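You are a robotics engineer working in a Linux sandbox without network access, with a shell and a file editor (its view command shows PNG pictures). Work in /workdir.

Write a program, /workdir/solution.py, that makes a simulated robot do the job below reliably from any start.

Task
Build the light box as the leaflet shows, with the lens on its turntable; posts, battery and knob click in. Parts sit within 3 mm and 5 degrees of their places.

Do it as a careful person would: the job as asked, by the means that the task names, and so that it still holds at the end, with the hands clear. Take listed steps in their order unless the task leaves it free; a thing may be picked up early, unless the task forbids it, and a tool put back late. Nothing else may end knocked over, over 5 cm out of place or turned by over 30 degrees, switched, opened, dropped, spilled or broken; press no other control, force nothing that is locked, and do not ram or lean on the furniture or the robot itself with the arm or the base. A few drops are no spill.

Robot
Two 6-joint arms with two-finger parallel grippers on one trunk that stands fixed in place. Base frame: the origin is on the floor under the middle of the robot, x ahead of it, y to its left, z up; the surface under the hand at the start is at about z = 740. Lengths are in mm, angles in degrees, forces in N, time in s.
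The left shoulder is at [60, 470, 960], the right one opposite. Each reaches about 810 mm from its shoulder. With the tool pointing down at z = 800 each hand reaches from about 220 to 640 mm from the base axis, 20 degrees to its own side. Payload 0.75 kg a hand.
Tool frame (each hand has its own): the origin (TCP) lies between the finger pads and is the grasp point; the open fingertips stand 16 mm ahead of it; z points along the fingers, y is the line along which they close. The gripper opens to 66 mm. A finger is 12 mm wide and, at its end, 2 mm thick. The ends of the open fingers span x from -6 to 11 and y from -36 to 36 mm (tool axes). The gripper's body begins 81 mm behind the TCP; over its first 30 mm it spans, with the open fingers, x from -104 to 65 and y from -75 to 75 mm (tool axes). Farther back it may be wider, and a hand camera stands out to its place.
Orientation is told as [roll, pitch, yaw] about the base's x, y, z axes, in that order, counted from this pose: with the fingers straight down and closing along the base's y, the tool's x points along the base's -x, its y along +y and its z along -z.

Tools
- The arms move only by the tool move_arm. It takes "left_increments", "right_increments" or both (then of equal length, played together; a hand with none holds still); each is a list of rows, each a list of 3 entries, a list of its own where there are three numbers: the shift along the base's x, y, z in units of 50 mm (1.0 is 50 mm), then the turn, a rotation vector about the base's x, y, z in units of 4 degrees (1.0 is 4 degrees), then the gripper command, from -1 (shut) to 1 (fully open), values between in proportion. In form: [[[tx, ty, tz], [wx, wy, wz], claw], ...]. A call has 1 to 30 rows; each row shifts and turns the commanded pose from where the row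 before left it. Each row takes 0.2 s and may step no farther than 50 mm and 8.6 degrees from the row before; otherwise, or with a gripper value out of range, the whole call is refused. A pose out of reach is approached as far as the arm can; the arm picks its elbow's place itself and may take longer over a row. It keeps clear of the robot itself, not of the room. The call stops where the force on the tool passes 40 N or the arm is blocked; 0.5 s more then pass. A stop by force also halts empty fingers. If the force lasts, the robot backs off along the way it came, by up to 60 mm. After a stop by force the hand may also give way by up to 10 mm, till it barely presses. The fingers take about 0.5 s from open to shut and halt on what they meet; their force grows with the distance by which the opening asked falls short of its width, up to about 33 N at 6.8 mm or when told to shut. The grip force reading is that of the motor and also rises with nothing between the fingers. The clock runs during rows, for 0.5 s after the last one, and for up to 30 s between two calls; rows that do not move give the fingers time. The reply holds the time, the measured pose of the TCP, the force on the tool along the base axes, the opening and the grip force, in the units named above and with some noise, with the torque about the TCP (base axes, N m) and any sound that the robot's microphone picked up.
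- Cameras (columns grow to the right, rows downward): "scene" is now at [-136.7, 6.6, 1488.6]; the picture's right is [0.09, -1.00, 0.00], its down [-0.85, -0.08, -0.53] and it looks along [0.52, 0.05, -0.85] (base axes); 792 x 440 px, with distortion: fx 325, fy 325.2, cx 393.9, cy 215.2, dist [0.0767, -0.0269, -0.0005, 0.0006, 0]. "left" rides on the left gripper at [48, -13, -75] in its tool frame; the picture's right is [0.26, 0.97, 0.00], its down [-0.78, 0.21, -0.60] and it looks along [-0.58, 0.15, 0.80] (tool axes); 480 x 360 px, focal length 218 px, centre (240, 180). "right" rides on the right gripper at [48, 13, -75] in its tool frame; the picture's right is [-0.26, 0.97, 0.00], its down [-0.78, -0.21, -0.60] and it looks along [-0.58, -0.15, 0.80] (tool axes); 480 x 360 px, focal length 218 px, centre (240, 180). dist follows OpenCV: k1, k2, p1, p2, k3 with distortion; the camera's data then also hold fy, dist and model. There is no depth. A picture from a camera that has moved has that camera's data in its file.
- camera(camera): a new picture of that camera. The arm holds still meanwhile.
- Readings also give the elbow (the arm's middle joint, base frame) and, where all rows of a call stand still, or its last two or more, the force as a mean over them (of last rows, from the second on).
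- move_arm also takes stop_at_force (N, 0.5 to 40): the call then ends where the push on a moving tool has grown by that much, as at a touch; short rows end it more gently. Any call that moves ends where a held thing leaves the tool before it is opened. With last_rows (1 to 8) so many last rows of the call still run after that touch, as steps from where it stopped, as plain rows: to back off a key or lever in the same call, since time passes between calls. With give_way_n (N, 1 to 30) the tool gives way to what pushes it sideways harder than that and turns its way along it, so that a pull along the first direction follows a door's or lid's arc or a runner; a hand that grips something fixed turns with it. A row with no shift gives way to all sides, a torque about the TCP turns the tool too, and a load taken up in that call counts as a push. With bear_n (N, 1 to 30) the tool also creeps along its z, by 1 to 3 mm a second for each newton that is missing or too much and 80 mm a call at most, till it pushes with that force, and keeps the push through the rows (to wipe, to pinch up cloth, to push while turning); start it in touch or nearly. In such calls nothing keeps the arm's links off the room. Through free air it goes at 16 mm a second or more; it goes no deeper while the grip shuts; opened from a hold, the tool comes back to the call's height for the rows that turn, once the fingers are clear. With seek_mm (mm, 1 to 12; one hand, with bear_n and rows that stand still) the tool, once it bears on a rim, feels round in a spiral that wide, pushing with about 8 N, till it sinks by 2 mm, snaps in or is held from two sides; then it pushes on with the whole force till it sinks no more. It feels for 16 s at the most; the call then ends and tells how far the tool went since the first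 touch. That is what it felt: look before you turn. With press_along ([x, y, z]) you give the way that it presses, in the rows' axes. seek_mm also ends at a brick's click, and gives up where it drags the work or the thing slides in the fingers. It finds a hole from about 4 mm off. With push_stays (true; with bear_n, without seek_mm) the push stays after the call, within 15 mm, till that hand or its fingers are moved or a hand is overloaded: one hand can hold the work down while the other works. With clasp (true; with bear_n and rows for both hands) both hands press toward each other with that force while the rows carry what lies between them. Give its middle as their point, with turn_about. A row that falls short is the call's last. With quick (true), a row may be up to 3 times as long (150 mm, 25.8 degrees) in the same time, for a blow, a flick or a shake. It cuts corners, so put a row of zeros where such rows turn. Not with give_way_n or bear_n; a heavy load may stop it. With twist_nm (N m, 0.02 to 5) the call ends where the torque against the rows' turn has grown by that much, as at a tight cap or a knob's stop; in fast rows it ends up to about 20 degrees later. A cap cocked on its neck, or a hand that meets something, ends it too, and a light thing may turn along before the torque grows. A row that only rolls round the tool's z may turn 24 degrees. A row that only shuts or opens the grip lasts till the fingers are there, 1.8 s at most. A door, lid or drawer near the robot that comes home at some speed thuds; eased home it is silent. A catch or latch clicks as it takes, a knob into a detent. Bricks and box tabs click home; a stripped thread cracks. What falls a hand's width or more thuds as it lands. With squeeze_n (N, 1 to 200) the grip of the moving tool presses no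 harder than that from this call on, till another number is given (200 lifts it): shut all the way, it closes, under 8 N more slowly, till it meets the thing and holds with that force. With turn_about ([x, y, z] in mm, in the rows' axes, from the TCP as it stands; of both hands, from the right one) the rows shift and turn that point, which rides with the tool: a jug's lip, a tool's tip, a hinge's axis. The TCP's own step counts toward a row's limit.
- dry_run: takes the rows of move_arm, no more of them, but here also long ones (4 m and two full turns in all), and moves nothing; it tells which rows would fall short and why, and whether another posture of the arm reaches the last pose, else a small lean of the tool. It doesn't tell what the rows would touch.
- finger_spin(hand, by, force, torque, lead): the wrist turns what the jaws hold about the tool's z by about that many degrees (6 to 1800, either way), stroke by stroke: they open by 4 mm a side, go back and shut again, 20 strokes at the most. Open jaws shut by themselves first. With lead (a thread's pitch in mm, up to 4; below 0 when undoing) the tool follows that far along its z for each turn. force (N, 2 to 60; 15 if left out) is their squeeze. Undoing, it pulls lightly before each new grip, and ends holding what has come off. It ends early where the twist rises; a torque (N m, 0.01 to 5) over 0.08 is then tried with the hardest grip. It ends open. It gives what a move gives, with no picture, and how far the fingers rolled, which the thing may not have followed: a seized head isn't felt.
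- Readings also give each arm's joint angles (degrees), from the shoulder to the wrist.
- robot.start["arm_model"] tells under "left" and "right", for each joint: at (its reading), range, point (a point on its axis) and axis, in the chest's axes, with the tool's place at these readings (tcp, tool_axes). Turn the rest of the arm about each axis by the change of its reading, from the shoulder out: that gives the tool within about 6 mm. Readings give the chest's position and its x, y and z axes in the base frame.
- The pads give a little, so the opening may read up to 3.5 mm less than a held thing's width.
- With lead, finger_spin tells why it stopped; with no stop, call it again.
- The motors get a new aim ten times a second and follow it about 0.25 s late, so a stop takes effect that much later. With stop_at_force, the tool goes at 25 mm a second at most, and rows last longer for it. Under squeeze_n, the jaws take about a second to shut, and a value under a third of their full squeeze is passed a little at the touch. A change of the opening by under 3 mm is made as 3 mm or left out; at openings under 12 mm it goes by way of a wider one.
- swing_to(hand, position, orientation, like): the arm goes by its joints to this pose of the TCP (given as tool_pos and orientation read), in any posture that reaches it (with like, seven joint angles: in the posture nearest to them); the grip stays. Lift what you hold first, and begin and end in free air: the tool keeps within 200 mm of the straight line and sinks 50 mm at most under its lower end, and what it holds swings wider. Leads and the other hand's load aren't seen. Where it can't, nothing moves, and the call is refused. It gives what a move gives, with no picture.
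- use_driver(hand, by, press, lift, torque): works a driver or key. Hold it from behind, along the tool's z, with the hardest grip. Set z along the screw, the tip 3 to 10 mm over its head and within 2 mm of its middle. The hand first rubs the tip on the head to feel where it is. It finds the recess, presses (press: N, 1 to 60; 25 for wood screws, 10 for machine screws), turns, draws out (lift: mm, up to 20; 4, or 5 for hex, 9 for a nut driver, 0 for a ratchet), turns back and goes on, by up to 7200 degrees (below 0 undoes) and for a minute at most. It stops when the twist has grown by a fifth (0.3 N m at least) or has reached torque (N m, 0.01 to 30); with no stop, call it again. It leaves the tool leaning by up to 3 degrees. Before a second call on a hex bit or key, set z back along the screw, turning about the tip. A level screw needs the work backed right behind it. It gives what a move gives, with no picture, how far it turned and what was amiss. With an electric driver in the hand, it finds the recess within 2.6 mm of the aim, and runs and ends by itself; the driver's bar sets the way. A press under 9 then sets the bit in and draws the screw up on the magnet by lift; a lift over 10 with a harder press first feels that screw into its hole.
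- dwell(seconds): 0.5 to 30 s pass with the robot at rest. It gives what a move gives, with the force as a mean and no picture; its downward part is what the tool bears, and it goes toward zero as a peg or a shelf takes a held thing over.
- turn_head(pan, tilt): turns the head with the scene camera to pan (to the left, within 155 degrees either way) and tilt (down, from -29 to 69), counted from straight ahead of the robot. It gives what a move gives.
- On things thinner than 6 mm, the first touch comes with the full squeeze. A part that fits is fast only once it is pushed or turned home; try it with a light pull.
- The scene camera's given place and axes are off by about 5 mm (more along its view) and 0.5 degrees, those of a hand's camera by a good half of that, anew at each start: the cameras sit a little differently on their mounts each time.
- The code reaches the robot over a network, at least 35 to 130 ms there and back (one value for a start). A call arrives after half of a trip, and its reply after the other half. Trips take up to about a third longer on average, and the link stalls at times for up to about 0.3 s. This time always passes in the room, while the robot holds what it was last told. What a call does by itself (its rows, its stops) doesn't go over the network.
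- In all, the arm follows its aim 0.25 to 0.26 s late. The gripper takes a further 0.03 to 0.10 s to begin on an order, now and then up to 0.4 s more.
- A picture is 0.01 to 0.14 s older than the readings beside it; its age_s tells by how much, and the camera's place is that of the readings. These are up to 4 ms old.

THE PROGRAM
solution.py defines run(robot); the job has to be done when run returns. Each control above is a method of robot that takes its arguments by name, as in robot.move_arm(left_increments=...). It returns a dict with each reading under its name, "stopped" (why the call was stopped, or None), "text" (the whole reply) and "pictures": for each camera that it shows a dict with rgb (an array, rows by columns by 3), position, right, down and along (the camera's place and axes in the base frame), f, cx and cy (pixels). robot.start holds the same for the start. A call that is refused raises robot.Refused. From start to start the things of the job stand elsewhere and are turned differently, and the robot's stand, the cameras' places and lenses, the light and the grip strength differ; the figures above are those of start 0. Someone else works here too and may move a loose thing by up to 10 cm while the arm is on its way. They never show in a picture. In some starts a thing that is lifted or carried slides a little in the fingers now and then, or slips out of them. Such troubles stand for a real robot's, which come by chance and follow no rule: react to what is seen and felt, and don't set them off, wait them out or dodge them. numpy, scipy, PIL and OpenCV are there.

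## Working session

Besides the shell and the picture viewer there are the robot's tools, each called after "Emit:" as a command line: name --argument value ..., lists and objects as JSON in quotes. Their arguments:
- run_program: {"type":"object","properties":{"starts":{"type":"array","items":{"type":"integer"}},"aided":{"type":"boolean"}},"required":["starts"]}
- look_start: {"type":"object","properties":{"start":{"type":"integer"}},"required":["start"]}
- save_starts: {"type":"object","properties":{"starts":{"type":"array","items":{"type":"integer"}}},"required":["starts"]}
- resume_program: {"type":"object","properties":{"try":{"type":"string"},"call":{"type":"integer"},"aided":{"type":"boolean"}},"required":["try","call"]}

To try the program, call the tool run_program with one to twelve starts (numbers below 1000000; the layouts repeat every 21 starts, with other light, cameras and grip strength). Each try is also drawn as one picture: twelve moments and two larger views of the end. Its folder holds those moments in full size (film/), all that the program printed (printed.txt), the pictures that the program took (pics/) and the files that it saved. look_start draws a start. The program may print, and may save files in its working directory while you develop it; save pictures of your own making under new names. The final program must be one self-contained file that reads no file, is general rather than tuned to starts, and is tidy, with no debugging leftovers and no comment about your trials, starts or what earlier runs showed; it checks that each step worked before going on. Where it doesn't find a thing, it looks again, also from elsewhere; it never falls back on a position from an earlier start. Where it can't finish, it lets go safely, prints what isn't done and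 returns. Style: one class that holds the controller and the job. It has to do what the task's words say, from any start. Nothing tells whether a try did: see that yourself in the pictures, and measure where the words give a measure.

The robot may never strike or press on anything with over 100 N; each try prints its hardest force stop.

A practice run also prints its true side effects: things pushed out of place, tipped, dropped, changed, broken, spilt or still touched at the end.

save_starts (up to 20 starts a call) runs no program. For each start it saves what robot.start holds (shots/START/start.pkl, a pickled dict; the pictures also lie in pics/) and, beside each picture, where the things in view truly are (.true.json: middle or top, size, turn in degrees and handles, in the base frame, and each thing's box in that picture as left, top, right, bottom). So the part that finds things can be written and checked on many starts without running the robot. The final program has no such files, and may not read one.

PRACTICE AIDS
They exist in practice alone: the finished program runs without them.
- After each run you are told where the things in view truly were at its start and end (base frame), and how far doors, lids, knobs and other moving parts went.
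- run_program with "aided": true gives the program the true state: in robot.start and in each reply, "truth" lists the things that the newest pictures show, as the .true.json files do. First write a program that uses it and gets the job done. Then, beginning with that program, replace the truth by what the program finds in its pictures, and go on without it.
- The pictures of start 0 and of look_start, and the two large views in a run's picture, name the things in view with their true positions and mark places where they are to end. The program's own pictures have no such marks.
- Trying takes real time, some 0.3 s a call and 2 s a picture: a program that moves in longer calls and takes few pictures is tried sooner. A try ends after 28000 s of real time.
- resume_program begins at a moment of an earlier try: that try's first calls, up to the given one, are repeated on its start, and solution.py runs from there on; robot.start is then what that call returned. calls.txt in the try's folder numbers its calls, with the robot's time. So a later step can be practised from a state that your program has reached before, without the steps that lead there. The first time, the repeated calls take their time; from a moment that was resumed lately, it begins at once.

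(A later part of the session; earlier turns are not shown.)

```bash
cd /workdir; wc -l src/*.py; cat build.sh; cat dev/all.sh; ls runs | tail -8
```

```text
   337 src/1_geometry.py
   198 src/2_kit.py
   142 src/3_pictures.py
   325 src/4_belief.py
   379 src/5_planning.py
   156 src/6_moving.py
   627 src/7_job.py
  2164 total
#!/bin/bash
# build.sh            -> final;  build.sh dev [stop_at] [state.pkl]
cd /workdir; cat src/*.py > solution.py
if [ "$1" = dev ]; then cat dev/devlog.py >> solution.py; echo "STOP_AT = ${2:-99}" >> solution.py
  if [ -n "$3" ]; then n=$(basename $3 .pkl); n=${n##*_}; echo "RESUME = (int('$n'), '$(base64 -w0 $3)')" >> solution.py; echo resume at call $n; fi
fi
[ -n "$EXTRA" ] && cat $EXTRA >> solution.py
python3 -c "import runpy; runpy.run_path('solution.py')" && wc -l solution.py
#!/bin/bash
# all.sh [layouts]: mock on two cores
export OMP_NUM_THREADS=1 OPENBLAS_NUM_THREADS=1; L=(${@:-$(seq 0 20)}); h=$(( (${#L[@]}+1)/2 ))
python3 sim.py ${L[@]:0:h} > /tmp/a.txt 2>&1 & python3 sim.py ${L[@]:h} > /tmp/b.txt 2>&1; wait
cat /tmp/a.txt /tmp/b.txt | sed -E 's/## TROUBLE//g; s/The light box is built/OK/; s/## GAVE UP step/XX/g' | cut -c1-${W:-260}
017_start79
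017_start80
017_start82
018_start0
019_start0
020_start0
021_start0
022_start0
```

```bash
cd /workdir; cat src/6_moving.py
```

```text
    # ------------------------------------------------------------ moving

    def send(self, arm, orders):
        """Plays joint orders as rows. Gives the reason for a stop, if any."""
        q = [arm.order]
        for order in orders:
            q += list(np.linspace(q[-1], order, 2 + int(strides(arm.side, np.array([q[-1], order]))[0] / 0.9))[1:])
        for at in range(0, len(q) - 1, 30):
            some = np.array(q[at:at + 31])
            poses = links(arm.side, some - sag(some))[-1]
            shifts, turns = np.diff(poses[:, :3, 3], axis=0), untwist(poses[1:] @ inv(poses[:-1]))[:, 3:]
            rows = [[(by / 50).tolist(), (turn / 4).tolist(), arm.claw] for by, turn in zip(shifts, turns)]
            reply = self.robot.move_arm(**{arm.name + "_increments": rows})
            before, arm.order = arm.read, some[-1]
            self.take_readings(reply)
            self.wander(arm, norm((arm.read - before) * LEVERS))
            self.clicked |= any(word in str(reply.get("heard")) for word in ("snap", "click"))
            if reply["stopped"]:
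                self.rest(arm)
                return reply["stopped"]
        return None

    def rest(self, arm):
        """Takes the posture that the arm has come to as the one that it was told."""
        arm.aim, arm.order = arm.read.copy(), arm.read.copy()

    def wander(self, arm, way):
        """The farther a hand goes, the less its present error tells about the next."""
        kept = np.exp(-(way / 250)**1.5)
        arm.tool.T = twist(kept * untwist(arm.tool.T))
        self.cov[arm.tool.at] *= kept
        self.cov[:, arm.tool.at] *= kept
        self.doubt(arm.tool, np.sqrt(1 - kept**2) * np.array(DRIFT))

    def give(self, arm, q, force):
        """How far the joints yield while the fingers exert a force."""
        pad = frame(put(self.tool_at(arm, q), [PAD])[0])
        return force @ joint_steps(arm.side, q, pad)[:3] / RAD / 1000 / STIFFNESS

    def follow(self, arm, postures, trust=1.0, force=None):
        """Moves through postures, leading each joint by its slack."""
        aims = np.vstack([arm.aim, paced(arm.side, np.vstack([arm.aim, postures - arm.offset]))])
        steps, lead, orders = np.diff(aims, axis=0), np.clip(arm.order - arm.aim, -slack(arm.aim), slack(arm.aim)), []
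        for aim, step in zip(aims, np.vstack([steps[:1], steps])):
            lead = np.where(np.abs(step * LEVERS) > 0.08, np.sign(step) * slack(aim), lead)
            orders.append(aim + lead + (0 if force is None else self.give(arm, aim + arm.offset, force)))
        self.carry_out(arm, orders, aims[-1], trust)

    def carry_out(self, arm, orders, aim, trust):
        """Sends orders that should end at an aim. `trust` is the share of the miss at the end that is laid
        to the arm's own errors and not to chance or to a touch."""
        arm.aim = aim
        if stopped := self.send(arm, [*orders, orders[-1]]):
            raise InterruptedError(f"the {arm.name} arm was stopped: {stopped}")
        miss = trust * (arm.read - arm.aim)
        arm.aim, arm.order = arm.aim + miss, arm.order + miss

    def aimed(self, arm):
        return self.tool_at(arm, arm.aim + arm.offset)

    def straight(self, arm, T):
        """Postures on the straight line from where the tool is aimed to T."""
        start = self.aimed(arm)
        step = untwist(inv(start) @ T)
        q = self.solve(arm, start @ twist(np.linspace(0, 1, 2 + int(norm(step) / 10))[1:, None] * step))
        if not np.isfinite(strain(arm, q, 4)).all() or np.abs(q[-1] - arm.aim).max() > 90:
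            raise RuntimeError(f"the {arm.name} arm can't go straight there")
        return q

    def slide(self, arm, T, trust=1.0):
        """Goes straight to T. Gives by how much the tool fell short, in the base frame."""
        self.follow(arm, self.straight(arm, T), trust)
        return T[:3, 3] - self.world(arm.tool)[:3, 3]

    def steer(self, arm, T, heading, points, trust=0.0):
        """Shifts the hand, without the turns that the robot makes only coarsely, so that points of the tool come
        to lie as at T: closely across a heading and roughly along it. Gives by how much each point fell short."""
        told, goals = links(arm.side, arm.order - sag(arm.order))[-1], put(T, points)
        by = (goals - put(self.world(arm.tool), points)).mean(0)
        for scale in (8, 4, 2, 0.8, 0.3, 0.1):
            tries = np.vstack([by, by + scale * self.random.normal(size=(300, 3))])
            orders = order_for(arm.side, frame(tries) @ told)
            aims = np.clip(arm.read, orders - slack(orders), orders + slack(orders))
            errors = put(self.tool_at(arm, aims + arm.offset), points) - goals
            errors -= 0.6 * dot(errors, heading)[..., None] * heading
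            idle = np.abs(orders - aims - arm.order + arm.aim).sum(1)
            beyond = np.maximum(orders - sag(orders) - HIGHEST_JOINTS - 4 * SPARE, 0).sum(1)
            best = (dot(errors, errors).mean(1) + 0.4 * idle + 1000 * beyond).argmin()
            by = tries[best]
        shares = np.linspace(0, 1, 2 + int(norm(by) / 10))[1:, None]
        self.carry_out(arm, order_for(arm.side, frame(shares * by) @ told), aims[best], trust)
        return goals - put(self.world(arm.tool), points)

    def settle(self, arm, T, heading, points, within):
        """Steers toward T in short steps along a heading, till points of the tool lie near enough to their lines."""
        for back in (6, 4, 2, 0):
            if norm(np.cross(self.steer(arm, frame(-back * heading) @ T, heading, points, 0.55), heading)).max() < within:
                return

    def bear_down(self, arm, T, force):
        """Pushes straight down, the tool being at T. Gives the reason for a stop, if any."""
        q = self.solve(arm, T)
        give = self.give(arm, q, -force * Z)
        stopped = self.send(arm, [q - arm.offset + give + np.clip(12 * give, -slack(q), slack(q))] * 3)
        arm.aim = arm.read
        return stopped

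    def ease(self, arm):
        """Stops pushing and stays."""
        self.send(arm, arm.read[None])
        self.rest(arm)

    def set_gap(self, arm, gap):
        claw = float(2 * gap / WIDEST - 1)
        if claw != arm.claw:
            arm.claw = claw
            self.send(arm, arm.order[None])

    def way_to(self, arm, goal, margins):
        """A route with the widest margin that can be had; the other arm makes way where it must."""
        other = self.other(arm)
        for margin in margins:
            path = self.route(arm, goal, margin)
            if path is None and other.load is None and not self.parked(other):
                aside = self.route(other, PARKED, margin)
                if aside is not None:
                    self.follow(other, aside[1:])
                    path = self.route(arm, goal, margin)
            if path is not None:
                break
        return path

    def travel(self, arm, goal):
        path = self.way_to(arm, goal, (22, 14, 8, 4))
        if path is None:
            raise RuntimeError(f"no free way for the {arm.name} arm")
        self.follow(arm, path[1:])

    def parked(self, arm):
        return np.abs(self.posture(arm) - PARKED).max() < 5

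    def park(self, *arms):
        for arm in sorted(arms, key=lambda arm: -self.world(arm.tool)[2, 3]):
            if not self.parked(arm):
                self.travel(arm, PARKED)

    def sweep(self, arm, tools):
        """The balls of an arm at tool frames that it is about to go to."""
        centres, radii = self.balls(arm, self.solve(arm, np.array(tools)), WIDEST)
        return np.c_[centres.reshape(-1, 3), np.tile(radii, len(tools))]

    def make_way(self, arm, tools):
        other = self.other(arm)
        if self.clearance(other, self.posture(other), other.gap, self.room(), None, self.sweep(arm, tools)) < 8:
            self.park(other)
```

```bash
cd /workdir; sed -n 1,330p src/7_job.py
```

```text
    # ------------------------------------------------------------ finding

    def survey(self):
        """Finds the deck and the parts, and learns the errors of arms and cameras."""
        for arm in self.arms:
            self.follow(arm, PARKED[None])
        self.find_deck()
        self.take_stock()
        for arm in self.arms:
            self.park(self.other(arm))
            self.calibrate(arm)

    def find_deck(self):
        """Finds the bright square of the deck with the head, wherever it stands."""
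        poses = each(frame(grid(np.arange(320, 660, 6), np.arange(-300, 240, 6), [DECK_HEIGHT])), spin(Z, np.arange(-9, 10, 3)))
        border = rim(-110, 110, -110, 110, 0, step=30)
        before, cov = self.deck.T, self.cov.copy()
        for pan, tilt in ((0, 45), (10, 52), (-10, 40)):
            self.robot.turn_head(pan=pan, tilt=tilt)
            view = self.take_picture()
            brightness = cv2.GaussianBlur(view.image.mean(2), (0, 0), 1)
            inside, outside = (sample(brightness, project(view, put(inv(self.world(self.head)) @ poses, border[:, :3] + by * border[:, 9:12])))
                               for by in (-7, 7))
            self.deck.T = poses[(np.clip(inside - outside, -20, 14) + inside / 25).mean(1).argmax()]
            self.doubt(self.deck, [8, 8, 1.5, 0.05, 0.05, 2], anew=True)
            if self.fit(view, self.deck, 0.6):
                self.board.T = self.deck.T
                self.cov[self.board.at] = self.cov[self.deck.at]
                self.cov[:, self.board.at] = self.cov[:, self.deck.at]
                return
        self.deck.T, self.cov = before, cov
        raise RuntimeError("the deck is not to be seen")

    def calibrate(self, arm):
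        """Looks at the deck and the fingers from several sides."""
        sides, good = [], 0
        for nearest in (230, 200, 170, 170, 200, 230):
            spot = self.viewpoint(arm, put(self.deck.T, DECK_EDGES[::6, :3] + Z), unlike=sides, nearest=nearest, margin=50)
            self.travel(arm, spot.q)
            sides.append(spot.along)
            view = self.take_picture(arm)
            self.fit(view, arm.tool)
            self.mask_fingers(view)
            good += self.fit(view, self.deck, 0.6) > 0
            if good == 3:
                return
        raise RuntimeError(f"the {arm.name} camera doesn't see the deck")

    def loose(self, sort):
        return [part for part in self.parts if part.kind is sort and part.place is None]

    def built(self, place):
        return next((part for part in self.parts if part.place is place), None)

    def forget(self, part):
        self.parts = [other for other in self.parts if other is not part]

    def spot(self, view, sort, spots=WORK_AREA, least=0.3):
        """Adds a part of a sort where a view shows one."""
        for other, place in self.illusions:
            spots = spots[(norm(spots - place) > 30) | (other is not sort)]
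        T, merit = self.detect(view, sort, spots) if sort.colour and len(spots) else (None, 0)
        if merit < least:
            return None
        T, uneven = settled(sort, T, self.ground)
        part = self.new_part(sort, T, FIXED)
        self.doubt_rest(part, 7 if sort is BATTERY else 4, 12 if sort is BATTERY else 8, uneven)
        return part

    def doubt_rest(self, part, far, turn, uneven):
        tilt = 7 if uneven else 0.3
        about = inv(part.T) @ frame(put(part.T, [part.kind.middle])[0])
        lean = tilt * min(1, 40 / part.solids[0, 3:5].max())
        self.doubt(part, [far, far, 3 if uneven else 0.4, lean, lean, turn if len(part.kind.turns) < 9 else 0.1], about, anew=True)

    def take_stock(self):
        """Looks over the whole table with the head."""
        self.park(*[arm for arm in self.arms if arm.load is None])
        view = self.look()
        for sort in (LENS, BAR, BATTERY, KNOB, RAIL, TURNTABLE):
            for _ in range(sum(other is sort for other, _ in STEPS) - sum(part.kind is sort for part in self.parts)):
                self.spot(view, sort)

    def inspect(self, points, *bodies, arms=None, sides=None, **wishes):
        """Has a free hand look at points from the best place for it, unlike the sides seen so far. Gives the view, if any."""
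        sides = [] if sides is None else sides
        for _ in range(3):
            spot = best_of(self.viewpoint(arm, points, unlike=sides, **wishes) for arm in arms or self.arms if arm.load is None)
            if spot is None:
                return None
            sides.append(spot.along)
            if (path := self.way_to(spot.arm, spot.q, (22, 14))) is not None:
                self.follow(spot.arm, path[1:])
                self.set_gap(spot.arm, WIDEST)
                return self.look(spot.arm, *bodies)
        return None

    def outline(self, part):
        points = skin(part.solids[:1] + [0, 0, 0, 1.5, 1.5, 0, 0], 12)
        points = put(self.world(part), points[self.random.permutation(len(points))[:60]])
        return points[distance(points, self.room(part)) > -2] + 1.5 * Z

    def search(self, sort):
        """Looks for a missing part with the head, then from near by."""
        self.take_stock()
        for x, y in SEARCH_PLACES[::-1 if sort is TURNTABLE or sort is LENS else 1]:
            if self.loose(sort):
                return
            patch = grid(x + np.arange(-60, 61, 30), y + np.arange(-60, 61, 30), [0])
            patch[:, 2] = self.ground(patch) + 10
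            if view := self.inspect(put(self.board.T, patch), nearest=170):
                self.spot(view, sort, WORK_AREA[norm(WORK_AREA - [x, y]) < 220])
        if not self.loose(sort):
            self.illusions = []
            raise RuntimeError(f"the {sort.name} is not to be found")

    def examine(self, part):
        """Measures a loose part from near by, from up to three sides, or gives it up as lost."""
        sort, sides = part.kind, []
        was = put(inv(self.board.T) @ self.world(part), [sort.middle])[0, :2]
        for _ in range(3):
            view = self.inspect(self.outline(part), sides=sides, nearest=110 + part.solids[0, 3:6].max() / 2)
            if view is None:
                break
            if sort.colour:
                self.forget(part)
                found = (self.spot(view, sort, was + grid(*[np.arange(-24, 25, 1.5)] * 2), 0.5)
                         or self.spot(view, sort, was + grid(*[np.arange(-120, 121, 3)] * 2), 0.4))
                if found is None:
                    continue
                part = found
            if sort is BATTERY:
                self.turn_battery(view, part)
            part.sure = bool(self.fit(view, part, 0.6))
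            if part.sure:
                return
        self.forget(part)
        self.illusions.append((sort, was))

    def find(self, sort):
        """Makes sure of the loose parts of a sort."""
        for _ in range(5):
            if not self.loose(sort):
                self.search(sort)
            for part in self.loose(sort):
                if not part.sure:
                    self.examine(part)
            if self.loose(sort) and all(part.sure for part in self.loose(sort)):
                return
        raise RuntimeError(f"the {sort.name} can't be made out")

    # ------------------------------------------------------------ handling

    def holds(self, arm):
        return arm.gap > max(arm.width - 4.5, 0.6)

    def close_on(self, arm, part, grip, width):
        """Closes a hand on a resting or held part."""
        def tool(back):
            return self.world(part) @ grip @ shift(z=-back)

        if not self.held(part):
            self.make_way(arm, [tool(0), tool(STAND_OFF), shift(z=part.kind.rise) @ tool(0)])
        self.set_gap(arm, opening(width))
        self.travel(arm, self.solve(arm, tool(STAND_OFF)))
        part.sure = False
        if not self.look(arm, part).met[0] and not self.held(part) and part.place is None:
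            raise RuntimeError(f"the {part.name} is not where it was")
        heading = tool(0)[:3, 2]
        self.slide(arm, tool(34))
        self.settle(arm, tool(22), heading, [PAD], (opening(width) - width) / 4)
        if self.steer(arm, tool(0), heading, [PAD])[0] @ heading > 4:
            self.slide(arm, tool(STAND_OFF), trust=0)
            raise RuntimeError(f"the fingers met something on their way to the {part.name}")
        arm.width = width
        self.set_gap(arm, 0)
        if not self.holds(arm) or arm.gap > width + 2:
            self.let_go(arm)
            raise RuntimeError(f"the fingers did not close on the {part.name}")
        part.sure = True

    def grasp(self, arm, part, grip, width):
        self.close_on(arm, part, grip, width)
        about = self.world(arm.tool) @ frame(PAD)
        seat = untwist(inv(about) @ self.world(part) @ grip @ frame(PAD)) * [1, 0, 1, 0, 1, 0]
        part.parent, part.T = arm.tool, frame(PAD) @ twist(seat) @ frame(-PAD) @ inv(grip)
        self.hang(part, arm.tool, [1.2, 0.3, 1.2, 0.6, 2, 0.6], about)
        arm.load = part

    def let_go(self, arm):
        """Opens a hand and draws it back along its fingers."""
        self.ease(arm)
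        self.set_gap(arm, opening(arm.width))
        arm.load = None
        self.slide(arm, self.aimed(arm) @ shift(z=-STAND_OFF))

    def put_down(self, arm, base, spread):
        part = arm.load
        self.hang(part, base, spread, frame(self.world(part)[:3, 3]))
        self.let_go(arm)

    def check_load(self, arm, *watchers):
        """Measures how the load sits in the fingers."""
        part = arm.load
        if not self.holds(arm):
            raise RuntimeError(f"the {part.name} has slipped out")
        self.doubt(part, SLIDE, inv(part.T) @ frame(PAD))
        for watcher in watchers or [arm]:
            self.look(watcher, part)

    def pick(self, plan):
        arm, part = plan.arm, plan.part
        part.origin = inv(self.board.T) @ self.world(part)
        self.grasp(arm, part, plan.grip, plan.width)
        self.slide(arm, shift(z=part.kind.rise) @ self.aimed(arm))
        self.check_load(arm)

    def hand_over(self, arm, plan):
        part = arm.load
        self.travel(arm, self.solve(arm, plan.pose @ inv(part.T)))
        self.check_load(arm)
        self.grasp(plan.taker, part, plan.grip, plan.width)
        self.let_go(arm)
        self.check_load(plan.taker)

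    def set_down(self, arm, pose):
        def tool(height):
            return shift(z=height) @ pose @ inv(part.T)

        part = arm.load
        self.make_way(arm, [tool(30), tool(0), tool(0) @ shift(z=-STAND_OFF)])
        self.travel(arm, self.solve(arm, tool(max(30, part.kind.rise))))
        self.check_load(arm)
        self.slide(arm, tool(8))
        self.slide(arm, tool(-1.5), trust=0)
        self.put_down(arm, self.board, [2, 2, 1, 2, 2, 3])
        part.sure = bool(self.look(arm, part).met[0])

    def change_grip(self, arm, finals):
        part = arm.load
        plan = self.plan_change(arm, part, inv(part.T), arm.width, finals)
        plan = plan or self.plan_hand_over(arm, part, inv(part.T), arm.width, [part.kind.costs] * 2)
        if plan is None:
            raise RuntimeError(f"no way to take the {part.name} as it must be held")
        if plan.taker:
            self.hand_over(arm, plan)
        else:
            self.set_down(arm, plan.pose)

    # ------------------------------------------------------------ pushing far parts nearer

    def within_reach(self, part):
        sort, T, room = part.kind, self.world(part), self.room_at_rest(part)
        return min(self.access(arm, sort, T, sort.grips, sort.widths, sort.rise, room, -1)[0].min() for arm in self.arms) < 6

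    def push(self, arm, part, plan):
        """One stroke with the post that a hand holds."""
        def tool(pose, height):
            return shift(z=height) @ self.world(part) @ pose @ inv(stick.T)

        stick = arm.load
        tools = [tool(pose, height) for pose in (plan.start, plan.end) for height in (0, STICK_LIFT)]
        self.make_way(arm, tools)
        self.travel(arm, self.solve(arm, tools[1]))
        self.check_load(arm)
        self.inspect(np.vstack([self.outline(part)[:30], put(self.world(stick), POST.sights)]), part, stick,
                     arms=[self.other(arm)], others=self.sweep(arm, tools), nearest=170)
        self.slide(arm, tool(plan.start, 20), 0.8)
        self.slide(arm, tool(plan.start, 0), 0.5)
        part.sure = False
        self.slide(arm, tool(plan.end, 0), 0)
        self.slide(arm, tool(plan.end @ frame(5 * unit((inv(plan.end) @ plan.start)[:3, 3])), STICK_LIFT))
        part.T = part.T @ plan.outcome

    def rake(self, part):
        """Pushes a part that no hand can take to where one can. A post serves as a stick and goes back to its rack."""
        sort = part.kind
        self.find(POST)
        plan = best_of(self.plan_rake(arm, part) for arm in self.arms)
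        if plan is None:
            raise RuntimeError(f"the {sort.name} is out of reach")
        arm = plan.arm
        self.pick(plan.fetch)
        if not plan.fetch.direct:
            self.change_grip(plan.fetch.arm, plan.finals)
        for _ in range(16):
            plan = self.plan_push(arm, part)
            if plan is None:
                break
            self.push(arm, part, plan)
            self.examine(part)
            if not self.loose(sort):  # the other hand can't see there
                self.parts.append(part)
                break
            part = self.loose(sort)[0]
            if self.within_reach(part):
                break
        self.put_back()

    # ------------------------------------------------------------ sliding the deck

    def shove(self, arm, way, force, free=0):
        """Goes along a way with a force. The deck goes along once the hand has gone the free part of it."""
        start = self.world(arm.tool)
        try:
            self.follow(arm, self.straight(arm, frame(way + free * unit(way)) @ self.aimed(arm)), 0, force)
        finally:
            gone = (self.world(arm.tool) - start)[:3, 3] * [1, 1, 0]
            self.deck.T = frame(max(norm(gone) - free, 0) * unit(gone)) @ self.deck.T
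            self.doubt(self.deck, [3, 3, 0.1, 0.02, 0.02, 1 + norm(gone) / 15])
        arm.aim = arm.read
        self.look(arm)

    def draw_deck(self):
        """Draws a far deck nearer by the turntable, which sits on its pin."""
        def way():
            return (self.board.T - self.deck.T)[:3, 3] * [1, 1, 0] - draw * X

        draw = np.clip(self.board.T[0, 3] - HANDY_DECK, 0, LONGEST_DRAW)
        draw = draw if draw > 60 else min(draw, LEFT_MOVED - 6)
        if norm(way()) < 20:
            return
        part = self.built(STEPS[0][1])
        tools = each(self.world(part) @ TURNTABLE.turns, TURNTABLE.grips)
        plan = self.plan_stroke(tools, np.resize(TURNTABLE.costs, len(tools)), 58, way(), self.room(part))
        if plan is None:
            raise RuntimeError("no hand can draw the deck")
        arm, force = plan.arm, 12
        self.make_way(arm, [plan.tool, frame(way()) @ plan.tool])
        self.close_on(arm, part, inv(self.world(part)) @ plan.tool, 58)
```

```bash
cd /workdir; sed -n 330,627p src/7_job.py
```

```text
        self.close_on(arm, part, inv(self.world(part)) @ plan.tool, 58)
        try:
            for _ in range(8):
                before = way()
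                if norm(before) < 7:
                    break
                self.shove(arm, before * min(0.7, 25 / norm(before)), force * unit(before) - 4 * Z)
                force += 3 * (norm(before - way()) < 4)
        finally:
            self.let_go(arm)
        self.look(arm, part)

    def return_deck(self):
        """Pushes the deck back toward its first place with both fingertips at its near side."""
        for force in (10, 12, 15, 18, 21):
            moved = inv(self.deck.T) @ self.board.T
            if norm(moved[:2, 3]) < LEFT_MOVED or moved[0, 3] < 20:
                return
            way = (moved[0, 3] - 20) * self.deck.T[:3, 0]
            tools = self.deck.T @ shift(-120, -5, -10) @ pointing(0, np.arange(15, 46, 7.5)) @ frame(-TIP)
            plan = self.plan_stroke(tools, np.zeros(len(tools)), WIDEST, way, self.room())
            if plan is None:
                break
            self.bring_tips(plan, WIDEST, self.deck)
            self.slide(plan.arm, plan.tool, 0.5)
            self.shove(plan.arm, way, force * unit(way), 7)
            self.ease(plan.arm)
            self.slide(plan.arm, shift(-20, 0, 25) @ self.aimed(plan.arm))
        raise RuntimeError("the deck does not slide back")

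    def bring_tips(self, plan, gap, body):
        """Brings the fingertips over the place of a planned touch on a body, and corrects the plan by a look."""
        relative = inv(self.world(body)) @ plan.tool
        self.make_way(plan.arm, [plan.tool, shift(z=30) @ plan.tool])
        self.set_gap(plan.arm, gap)
        self.travel(plan.arm, self.solve(plan.arm, shift(z=20) @ plan.tool))
        self.look(plan.arm, *[body] * (body is not self.deck))
        plan.tool = self.world(body) @ relative
        self.slide(plan.arm, shift(z=13) @ plan.tool)

    # ------------------------------------------------------------ building in

    def watch(self, arm, tools, sides):
        """Has the other hand look at where a load is about to go in."""
        part = arm.load
        under = [other for other in self.parts if other.kind is part.kind.under and other.place is not None]
        view = self.inspect(put(self.world(part), part.kind.sights), *under, part, arms=[self.other(arm)], sides=sides,
                            others=self.sweep(arm, tools), nearest=part.kind.nearest)
        if view and not view.met[-1]:
            self.cov[part.at, part.at] += self.mishap(part) / 9

    def stand_off(self, part, place):
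        """How far each foot of a load is from where it belongs, in the axes of its place."""
        return put(inv(self.deck.T @ place) @ self.world(part), part.kind.feet) - part.kind.feet

    def height(self, part, place):
        return self.stand_off(part, place)[:, 2].max()

    def line_up(self, arm, place, tool, watch):
        """Brings a hovering load square and close over its place."""
        part, sort = arm.load, arm.load.kind
        self.slide(arm, tool(sort.entry + 13))
        if not self.look(self.other(arm), part).met[0]:
            watch()
        for _ in range(3):
            if norm(np.ptp(self.stand_off(part, place)[:, :2], axis=0)) < 0.7 * sort.play:
                break
            self.slide(arm, tool(sort.entry + HOVER))
            self.slide(arm, tool(sort.entry + 13))
        self.settle(arm, tool(sort.entry + 3), -Z, put(part.T, sort.feet), 0.6 * sort.play)

    def lower(self, arm, place, tool):
        """Takes a load down into its place, pushing where it sticks. Tells whether it got in."""
        part, sort, force = arm.load, arm.load.kind, 0
        for _ in range(24):
            before = self.height(part, place)
            if before < (4 if sort.clicks else 2):
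                return True
            goal = max(before - np.clip(abs(sort.entry - 1.5 - before), 6, 40), -1)
            if force:
                self.bear_down(arm, tool(before), force)
            else:
                self.steer(arm, tool(goal), -Z, put(part.T, sort.feet))
            if len(sort.feet) > 1 and sort.entry - 8 < before < sort.entry + 3:
                self.check_load(arm, self.other(arm))
            gone = before - self.height(part, place)
            force = 0 if gone > (1.2 if force else 0.35 * (before - goal)) else force + 6
            if force > (12 if before < sort.entry - 6 else sort.shove):
                return before < np.clip(sort.entry - 6, 4, 25)
        return False

    def seat(self, arm, place, tool, home):
        """Gives a lowered load the last push. Tells whether it is safe to let go."""
        part, sort = arm.load, arm.load.kind
        if sort.clicks and home:
            self.press(arm, tool(1), (14, 22, 29))
        elif self.height(part, place) < 4:
            self.steer(arm, tool(-2), -Z, put(part.T, sort.feet))
        if self.clicked:
            return True
        self.ease(arm)
        self.check_load(arm, self.other(arm))
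        aside = np.abs(self.stand_off(part, place)[:, 1 if len(sort.feet) > 1 else slice(2)]).max()
        return aside < sort.play + 3 * (sort.entry > 0) and self.height(part, place) < max(sort.entry - 5, 3)

    def press(self, arm, tool, forces):
        """Pushes down, harder each time, till there is a click."""
        for force in forces:
            if self.clicked or self.bear_down(arm, tool, force) or self.world(arm.tool)[2, 3] < tool[2, 3] - 7:
                break
        self.doubt(self.deck, [0.7, 0.7, 0.01, 0.01, 0.01, 0.2])

    def press_top(self, part):
        """Presses a part home with the fingertips; they stand on both sides of a post's pin."""
        gap, top = (10 if part.kind is POST else 0), 2 * part.kind.middle
        plan = self.plan_touch(put(self.world(part), [top])[0] + 14 * Z, gap, -14 * Z, -Z)
        plan.tool = shift(z=-14) @ plan.tool
        self.bring_tips(plan, gap, part)
        self.settle(plan.arm, shift(z=3) @ plan.tool, -Z, [TIP], 1.2)
        self.steer(plan.arm, plan.tool, -Z, [TIP])
        self.press(plan.arm, plan.tool, (14, 26, 34, 40, 48))
        self.ease(plan.arm)
        self.slide(plan.arm, shift(z=30) @ self.aimed(plan.arm))

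    def insert(self, arm, place, grip, home):
        """Lowers a load into a place, which is its home or else its rack, and lets go."""
        part, sort, watcher = arm.load, arm.load.kind, self.other(arm)
        turn = min(sort.turns, key=lambda turn: norm(untwist(inv(self.deck.T @ place @ turn @ inv(part.T)) @ grip)))

        def tool(height):
            return shift(z=height) @ self.deck.T @ place @ turn @ inv(part.T)

        hover = sort.entry + HOVER
        tools = [tool(hover), tool(hover / 2), tool(0), tool(0) @ shift(z=-STAND_OFF)]
        self.make_way(arm, tools)
        self.travel(arm, self.solve(arm, tool(hover)))
        self.check_load(arm)
        self.clicked, sides = False, [unit(self.world(part)[:3, 3] - self.world(arm.camera)[:3, 3])]
        for attempt in range(8):
            for views in range(3):
                if self.uncertainty(part) > sort.play / 3 or views == attempt % 2 == 0:
                    self.watch(arm, tools, sides)
            self.line_up(arm, place @ turn, tool, lambda: self.watch(arm, tools, sides))
            with suppress(InterruptedError):
                if self.lower(arm, place @ turn, tool) and self.seat(arm, place @ turn, tool, home):
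                    break
            self.ease(arm)
            self.slide(arm, shift(z=hover - 2 - self.stand_off(part, place @ turn)[:, 2].min()) @ self.aimed(arm))
            self.doubt(self.deck, [0.7, 0.7, 0.01, 0.01, 0.01, 0.15])
            self.check_load(arm, arm, watcher)
        else:
            raise RuntimeError(f"the {sort.name} does not go in")
        self.put_down(arm, self.deck if home else self.board, [1.5, 1.5, 1.5, 1, 1, 1.5])
        if not home:
            part.T = part.origin
        elif part.T[2, 3] < place[2, 3] - 2:
            part.T = place @ turn

    def miss(self, part, place):
        """How far a part lies from a place: on the level, upward, and turned. And the place's like turn for it."""
        sort = part.kind
        errors = untwist(frame(-sort.middle) @ inv(place @ sort.turns) @ part.T @ frame(sort.middle))
        best = norm(errors[:, 3:]).argmin()
        error = errors[best]
        return np.array([norm(error[:2]), error[2], norm(error[3:5] if len(sort.turns) > 9 else error[3:])]), place @ sort.turns[best]

    def measure(self, part):
        """Fits a part from where the hands stand, else from a better place."""
        part.sure = any([self.look(arm, part).met[0] for arm in self.arms])
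        if not part.sure and (view := self.inspect(self.outline(part), part, nearest=part.kind.nearest)):
            part.sure = bool(view.met[0])

    def confirm(self, part, place):
        """Books a part that was let go as built in, if it is; one that has not clicked yet is pressed home first."""
        self.measure(part)
        if part.kind.clicks and not self.clicked and part.sure and (self.miss(part, place)[0] < [3, 7, 6]).all():
            self.press_top(part)
            self.doubt(part, [0.3, 0.3, 1.5, 0.3, 0.3, 0.3])
            self.measure(part)
        miss, exact = self.miss(part, place)
        if part.kind.clicks and (self.clicked or part.sure and (miss < [2, 0.8, 3]).all()):
            part.T, part.fast = exact, True
            self.doubt(part, [0.2, 0.2, 0.2, 0.1, 0.1, 0.3], anew=True)
        elif part.kind.clicks or not part.sure or (miss > [2.5, 2.9, 4]).any():
            raise RuntimeError(f"the {part.name} is not home")
        part.place = place

    def holder(self):
        return next((arm for arm in self.arms if arm.load), None)

    def deliver(self, place, home=True):
        """Puts the load into a place if the grip allows it, and tells so; else changes the grip."""
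        arm = self.holder()
        part, sort = arm.load, arm.load.kind
        cost, tool = self.access(arm, sort, self.deck.T @ place, inv(part.T)[None], arm.width, sort.entry + HOVER,
                                 self.room(part), leeway=2)
        if cost[0] < 12:
            self.insert(arm, place, tool[0], home)
        else:
            self.change_grip(arm, self.final_grips(part, place))
        return cost[0] < 12

    def put_back(self):
        """Returns a load to where it was taken from."""
        for _ in range(3):
            arm = self.holder()
            if arm and arm.load.kind.colour:
                self.set_down(arm, self.board.T @ arm.load.origin)
            elif arm:
                self.deliver(inv(self.deck.T) @ self.board.T @ arm.load.origin, home=False)

    def step(self, sort, place):
        """One step of the leaflet."""
        if self.holder() and self.holder().load.kind is not sort:
            self.put_back()
        if sort is LENS and not self.holder():
            self.draw_deck()
        for _ in range(6):
            if self.holder():
                part = self.holder().load
                if self.deliver(place):
                    return self.confirm(part, place)
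            else:
                self.find(sort)
                parts = self.loose(sort)
                parts = [part for part in parts if norm((self.world(part) - self.deck.T @ place)[:2, 3]) < 25] or parts
                if plan := self.plan_fetch(parts, self.final_grips(parts[0], place)):
                    self.pick(plan)
                elif sort.set_down:
                    self.rake(parts[0])
                else:
                    break
        raise RuntimeError(f"the {sort.name} can't be brought to its place")

    def recover(self):
        """After trouble: finds out what the hands still hold, and gets empty ones clear."""
        for arm in self.arms:
            self.rest(arm)
            part = arm.load
            if part and part.parent is arm.tool and not self.holds(arm):
                self.hang(part, self.board, FIXED, frame())
                part.T, part.sure, arm.load = part.origin, False, None
                self.doubt(part, [3, 3, 3, 2, 2, 4], anew=True)
            elif part and part.parent is not arm.tool:
                self.let_go(arm)

    def persist(self, action, *arguments, tries=5):
        """Tries an action till it works. Tells whether it did."""
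        for attempt in range(tries):
            try:
                if attempt:
                    self.recover()
                action(*arguments)
                return True
            except (RuntimeError, InterruptedError, self.robot.Refused) as trouble:
                print(f"Trouble: {trouble}.")
        return False

    def review(self):
        """Looks over the finished work and strikes off what has come out of place."""
        def astray(part):
            return (self.miss(part, part.place)[0] > [3, 3, 5]).any()

        lying, sides, seen = [part for part in self.parts if part.place is not None and not part.fast], [], False
        for part in lying:
            self.doubt(part, [1, 1, 1, 0.5, 0.5, 0.5])
        for _ in range(2):
            view = self.inspect(put(self.deck.T, grid([-95, 0, 95], [-85, 0, 85], [80, 170])), *lying, sides=sides, nearest=240)
            seen = seen | (np.array(view.met if view else [0] * len(lying)) > 0)
        for part, found in zip(lying, seen):
            if astray(part) or not found:
                part.T = self.miss(part, part.place)[1]
                self.doubt(part, [2, 2, 2, 1, 1, 1], anew=True)
                view = self.inspect(self.outline(part), part, nearest=part.kind.nearest)
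                if view and view.met[0] and astray(part):
                    part.place = None

    def empty_hands(self):
        self.recover()
        self.put_back()

    def build(self):
        if self.persist(self.survey, tries=2):
            for _ in range(2):
                if not all(self.built(place) or self.persist(self.step, sort, place) for sort, place in STEPS):
                    break
                self.persist(self.review, tries=2)
                if all(self.built(place) for _, place in STEPS):
                    break
            self.persist(self.empty_hands, tries=2)
            self.persist(self.return_deck, tries=3)
            self.persist(self.park, *self.arms, tries=2)
        undone = [sort.name for sort, place in STEPS if not self.built(place)]
        print("Not done: " + ", ".join(undone) + "." if undone else "The light box is built.")


def run(robot):
    LightBoxBuilder(robot).build()
```

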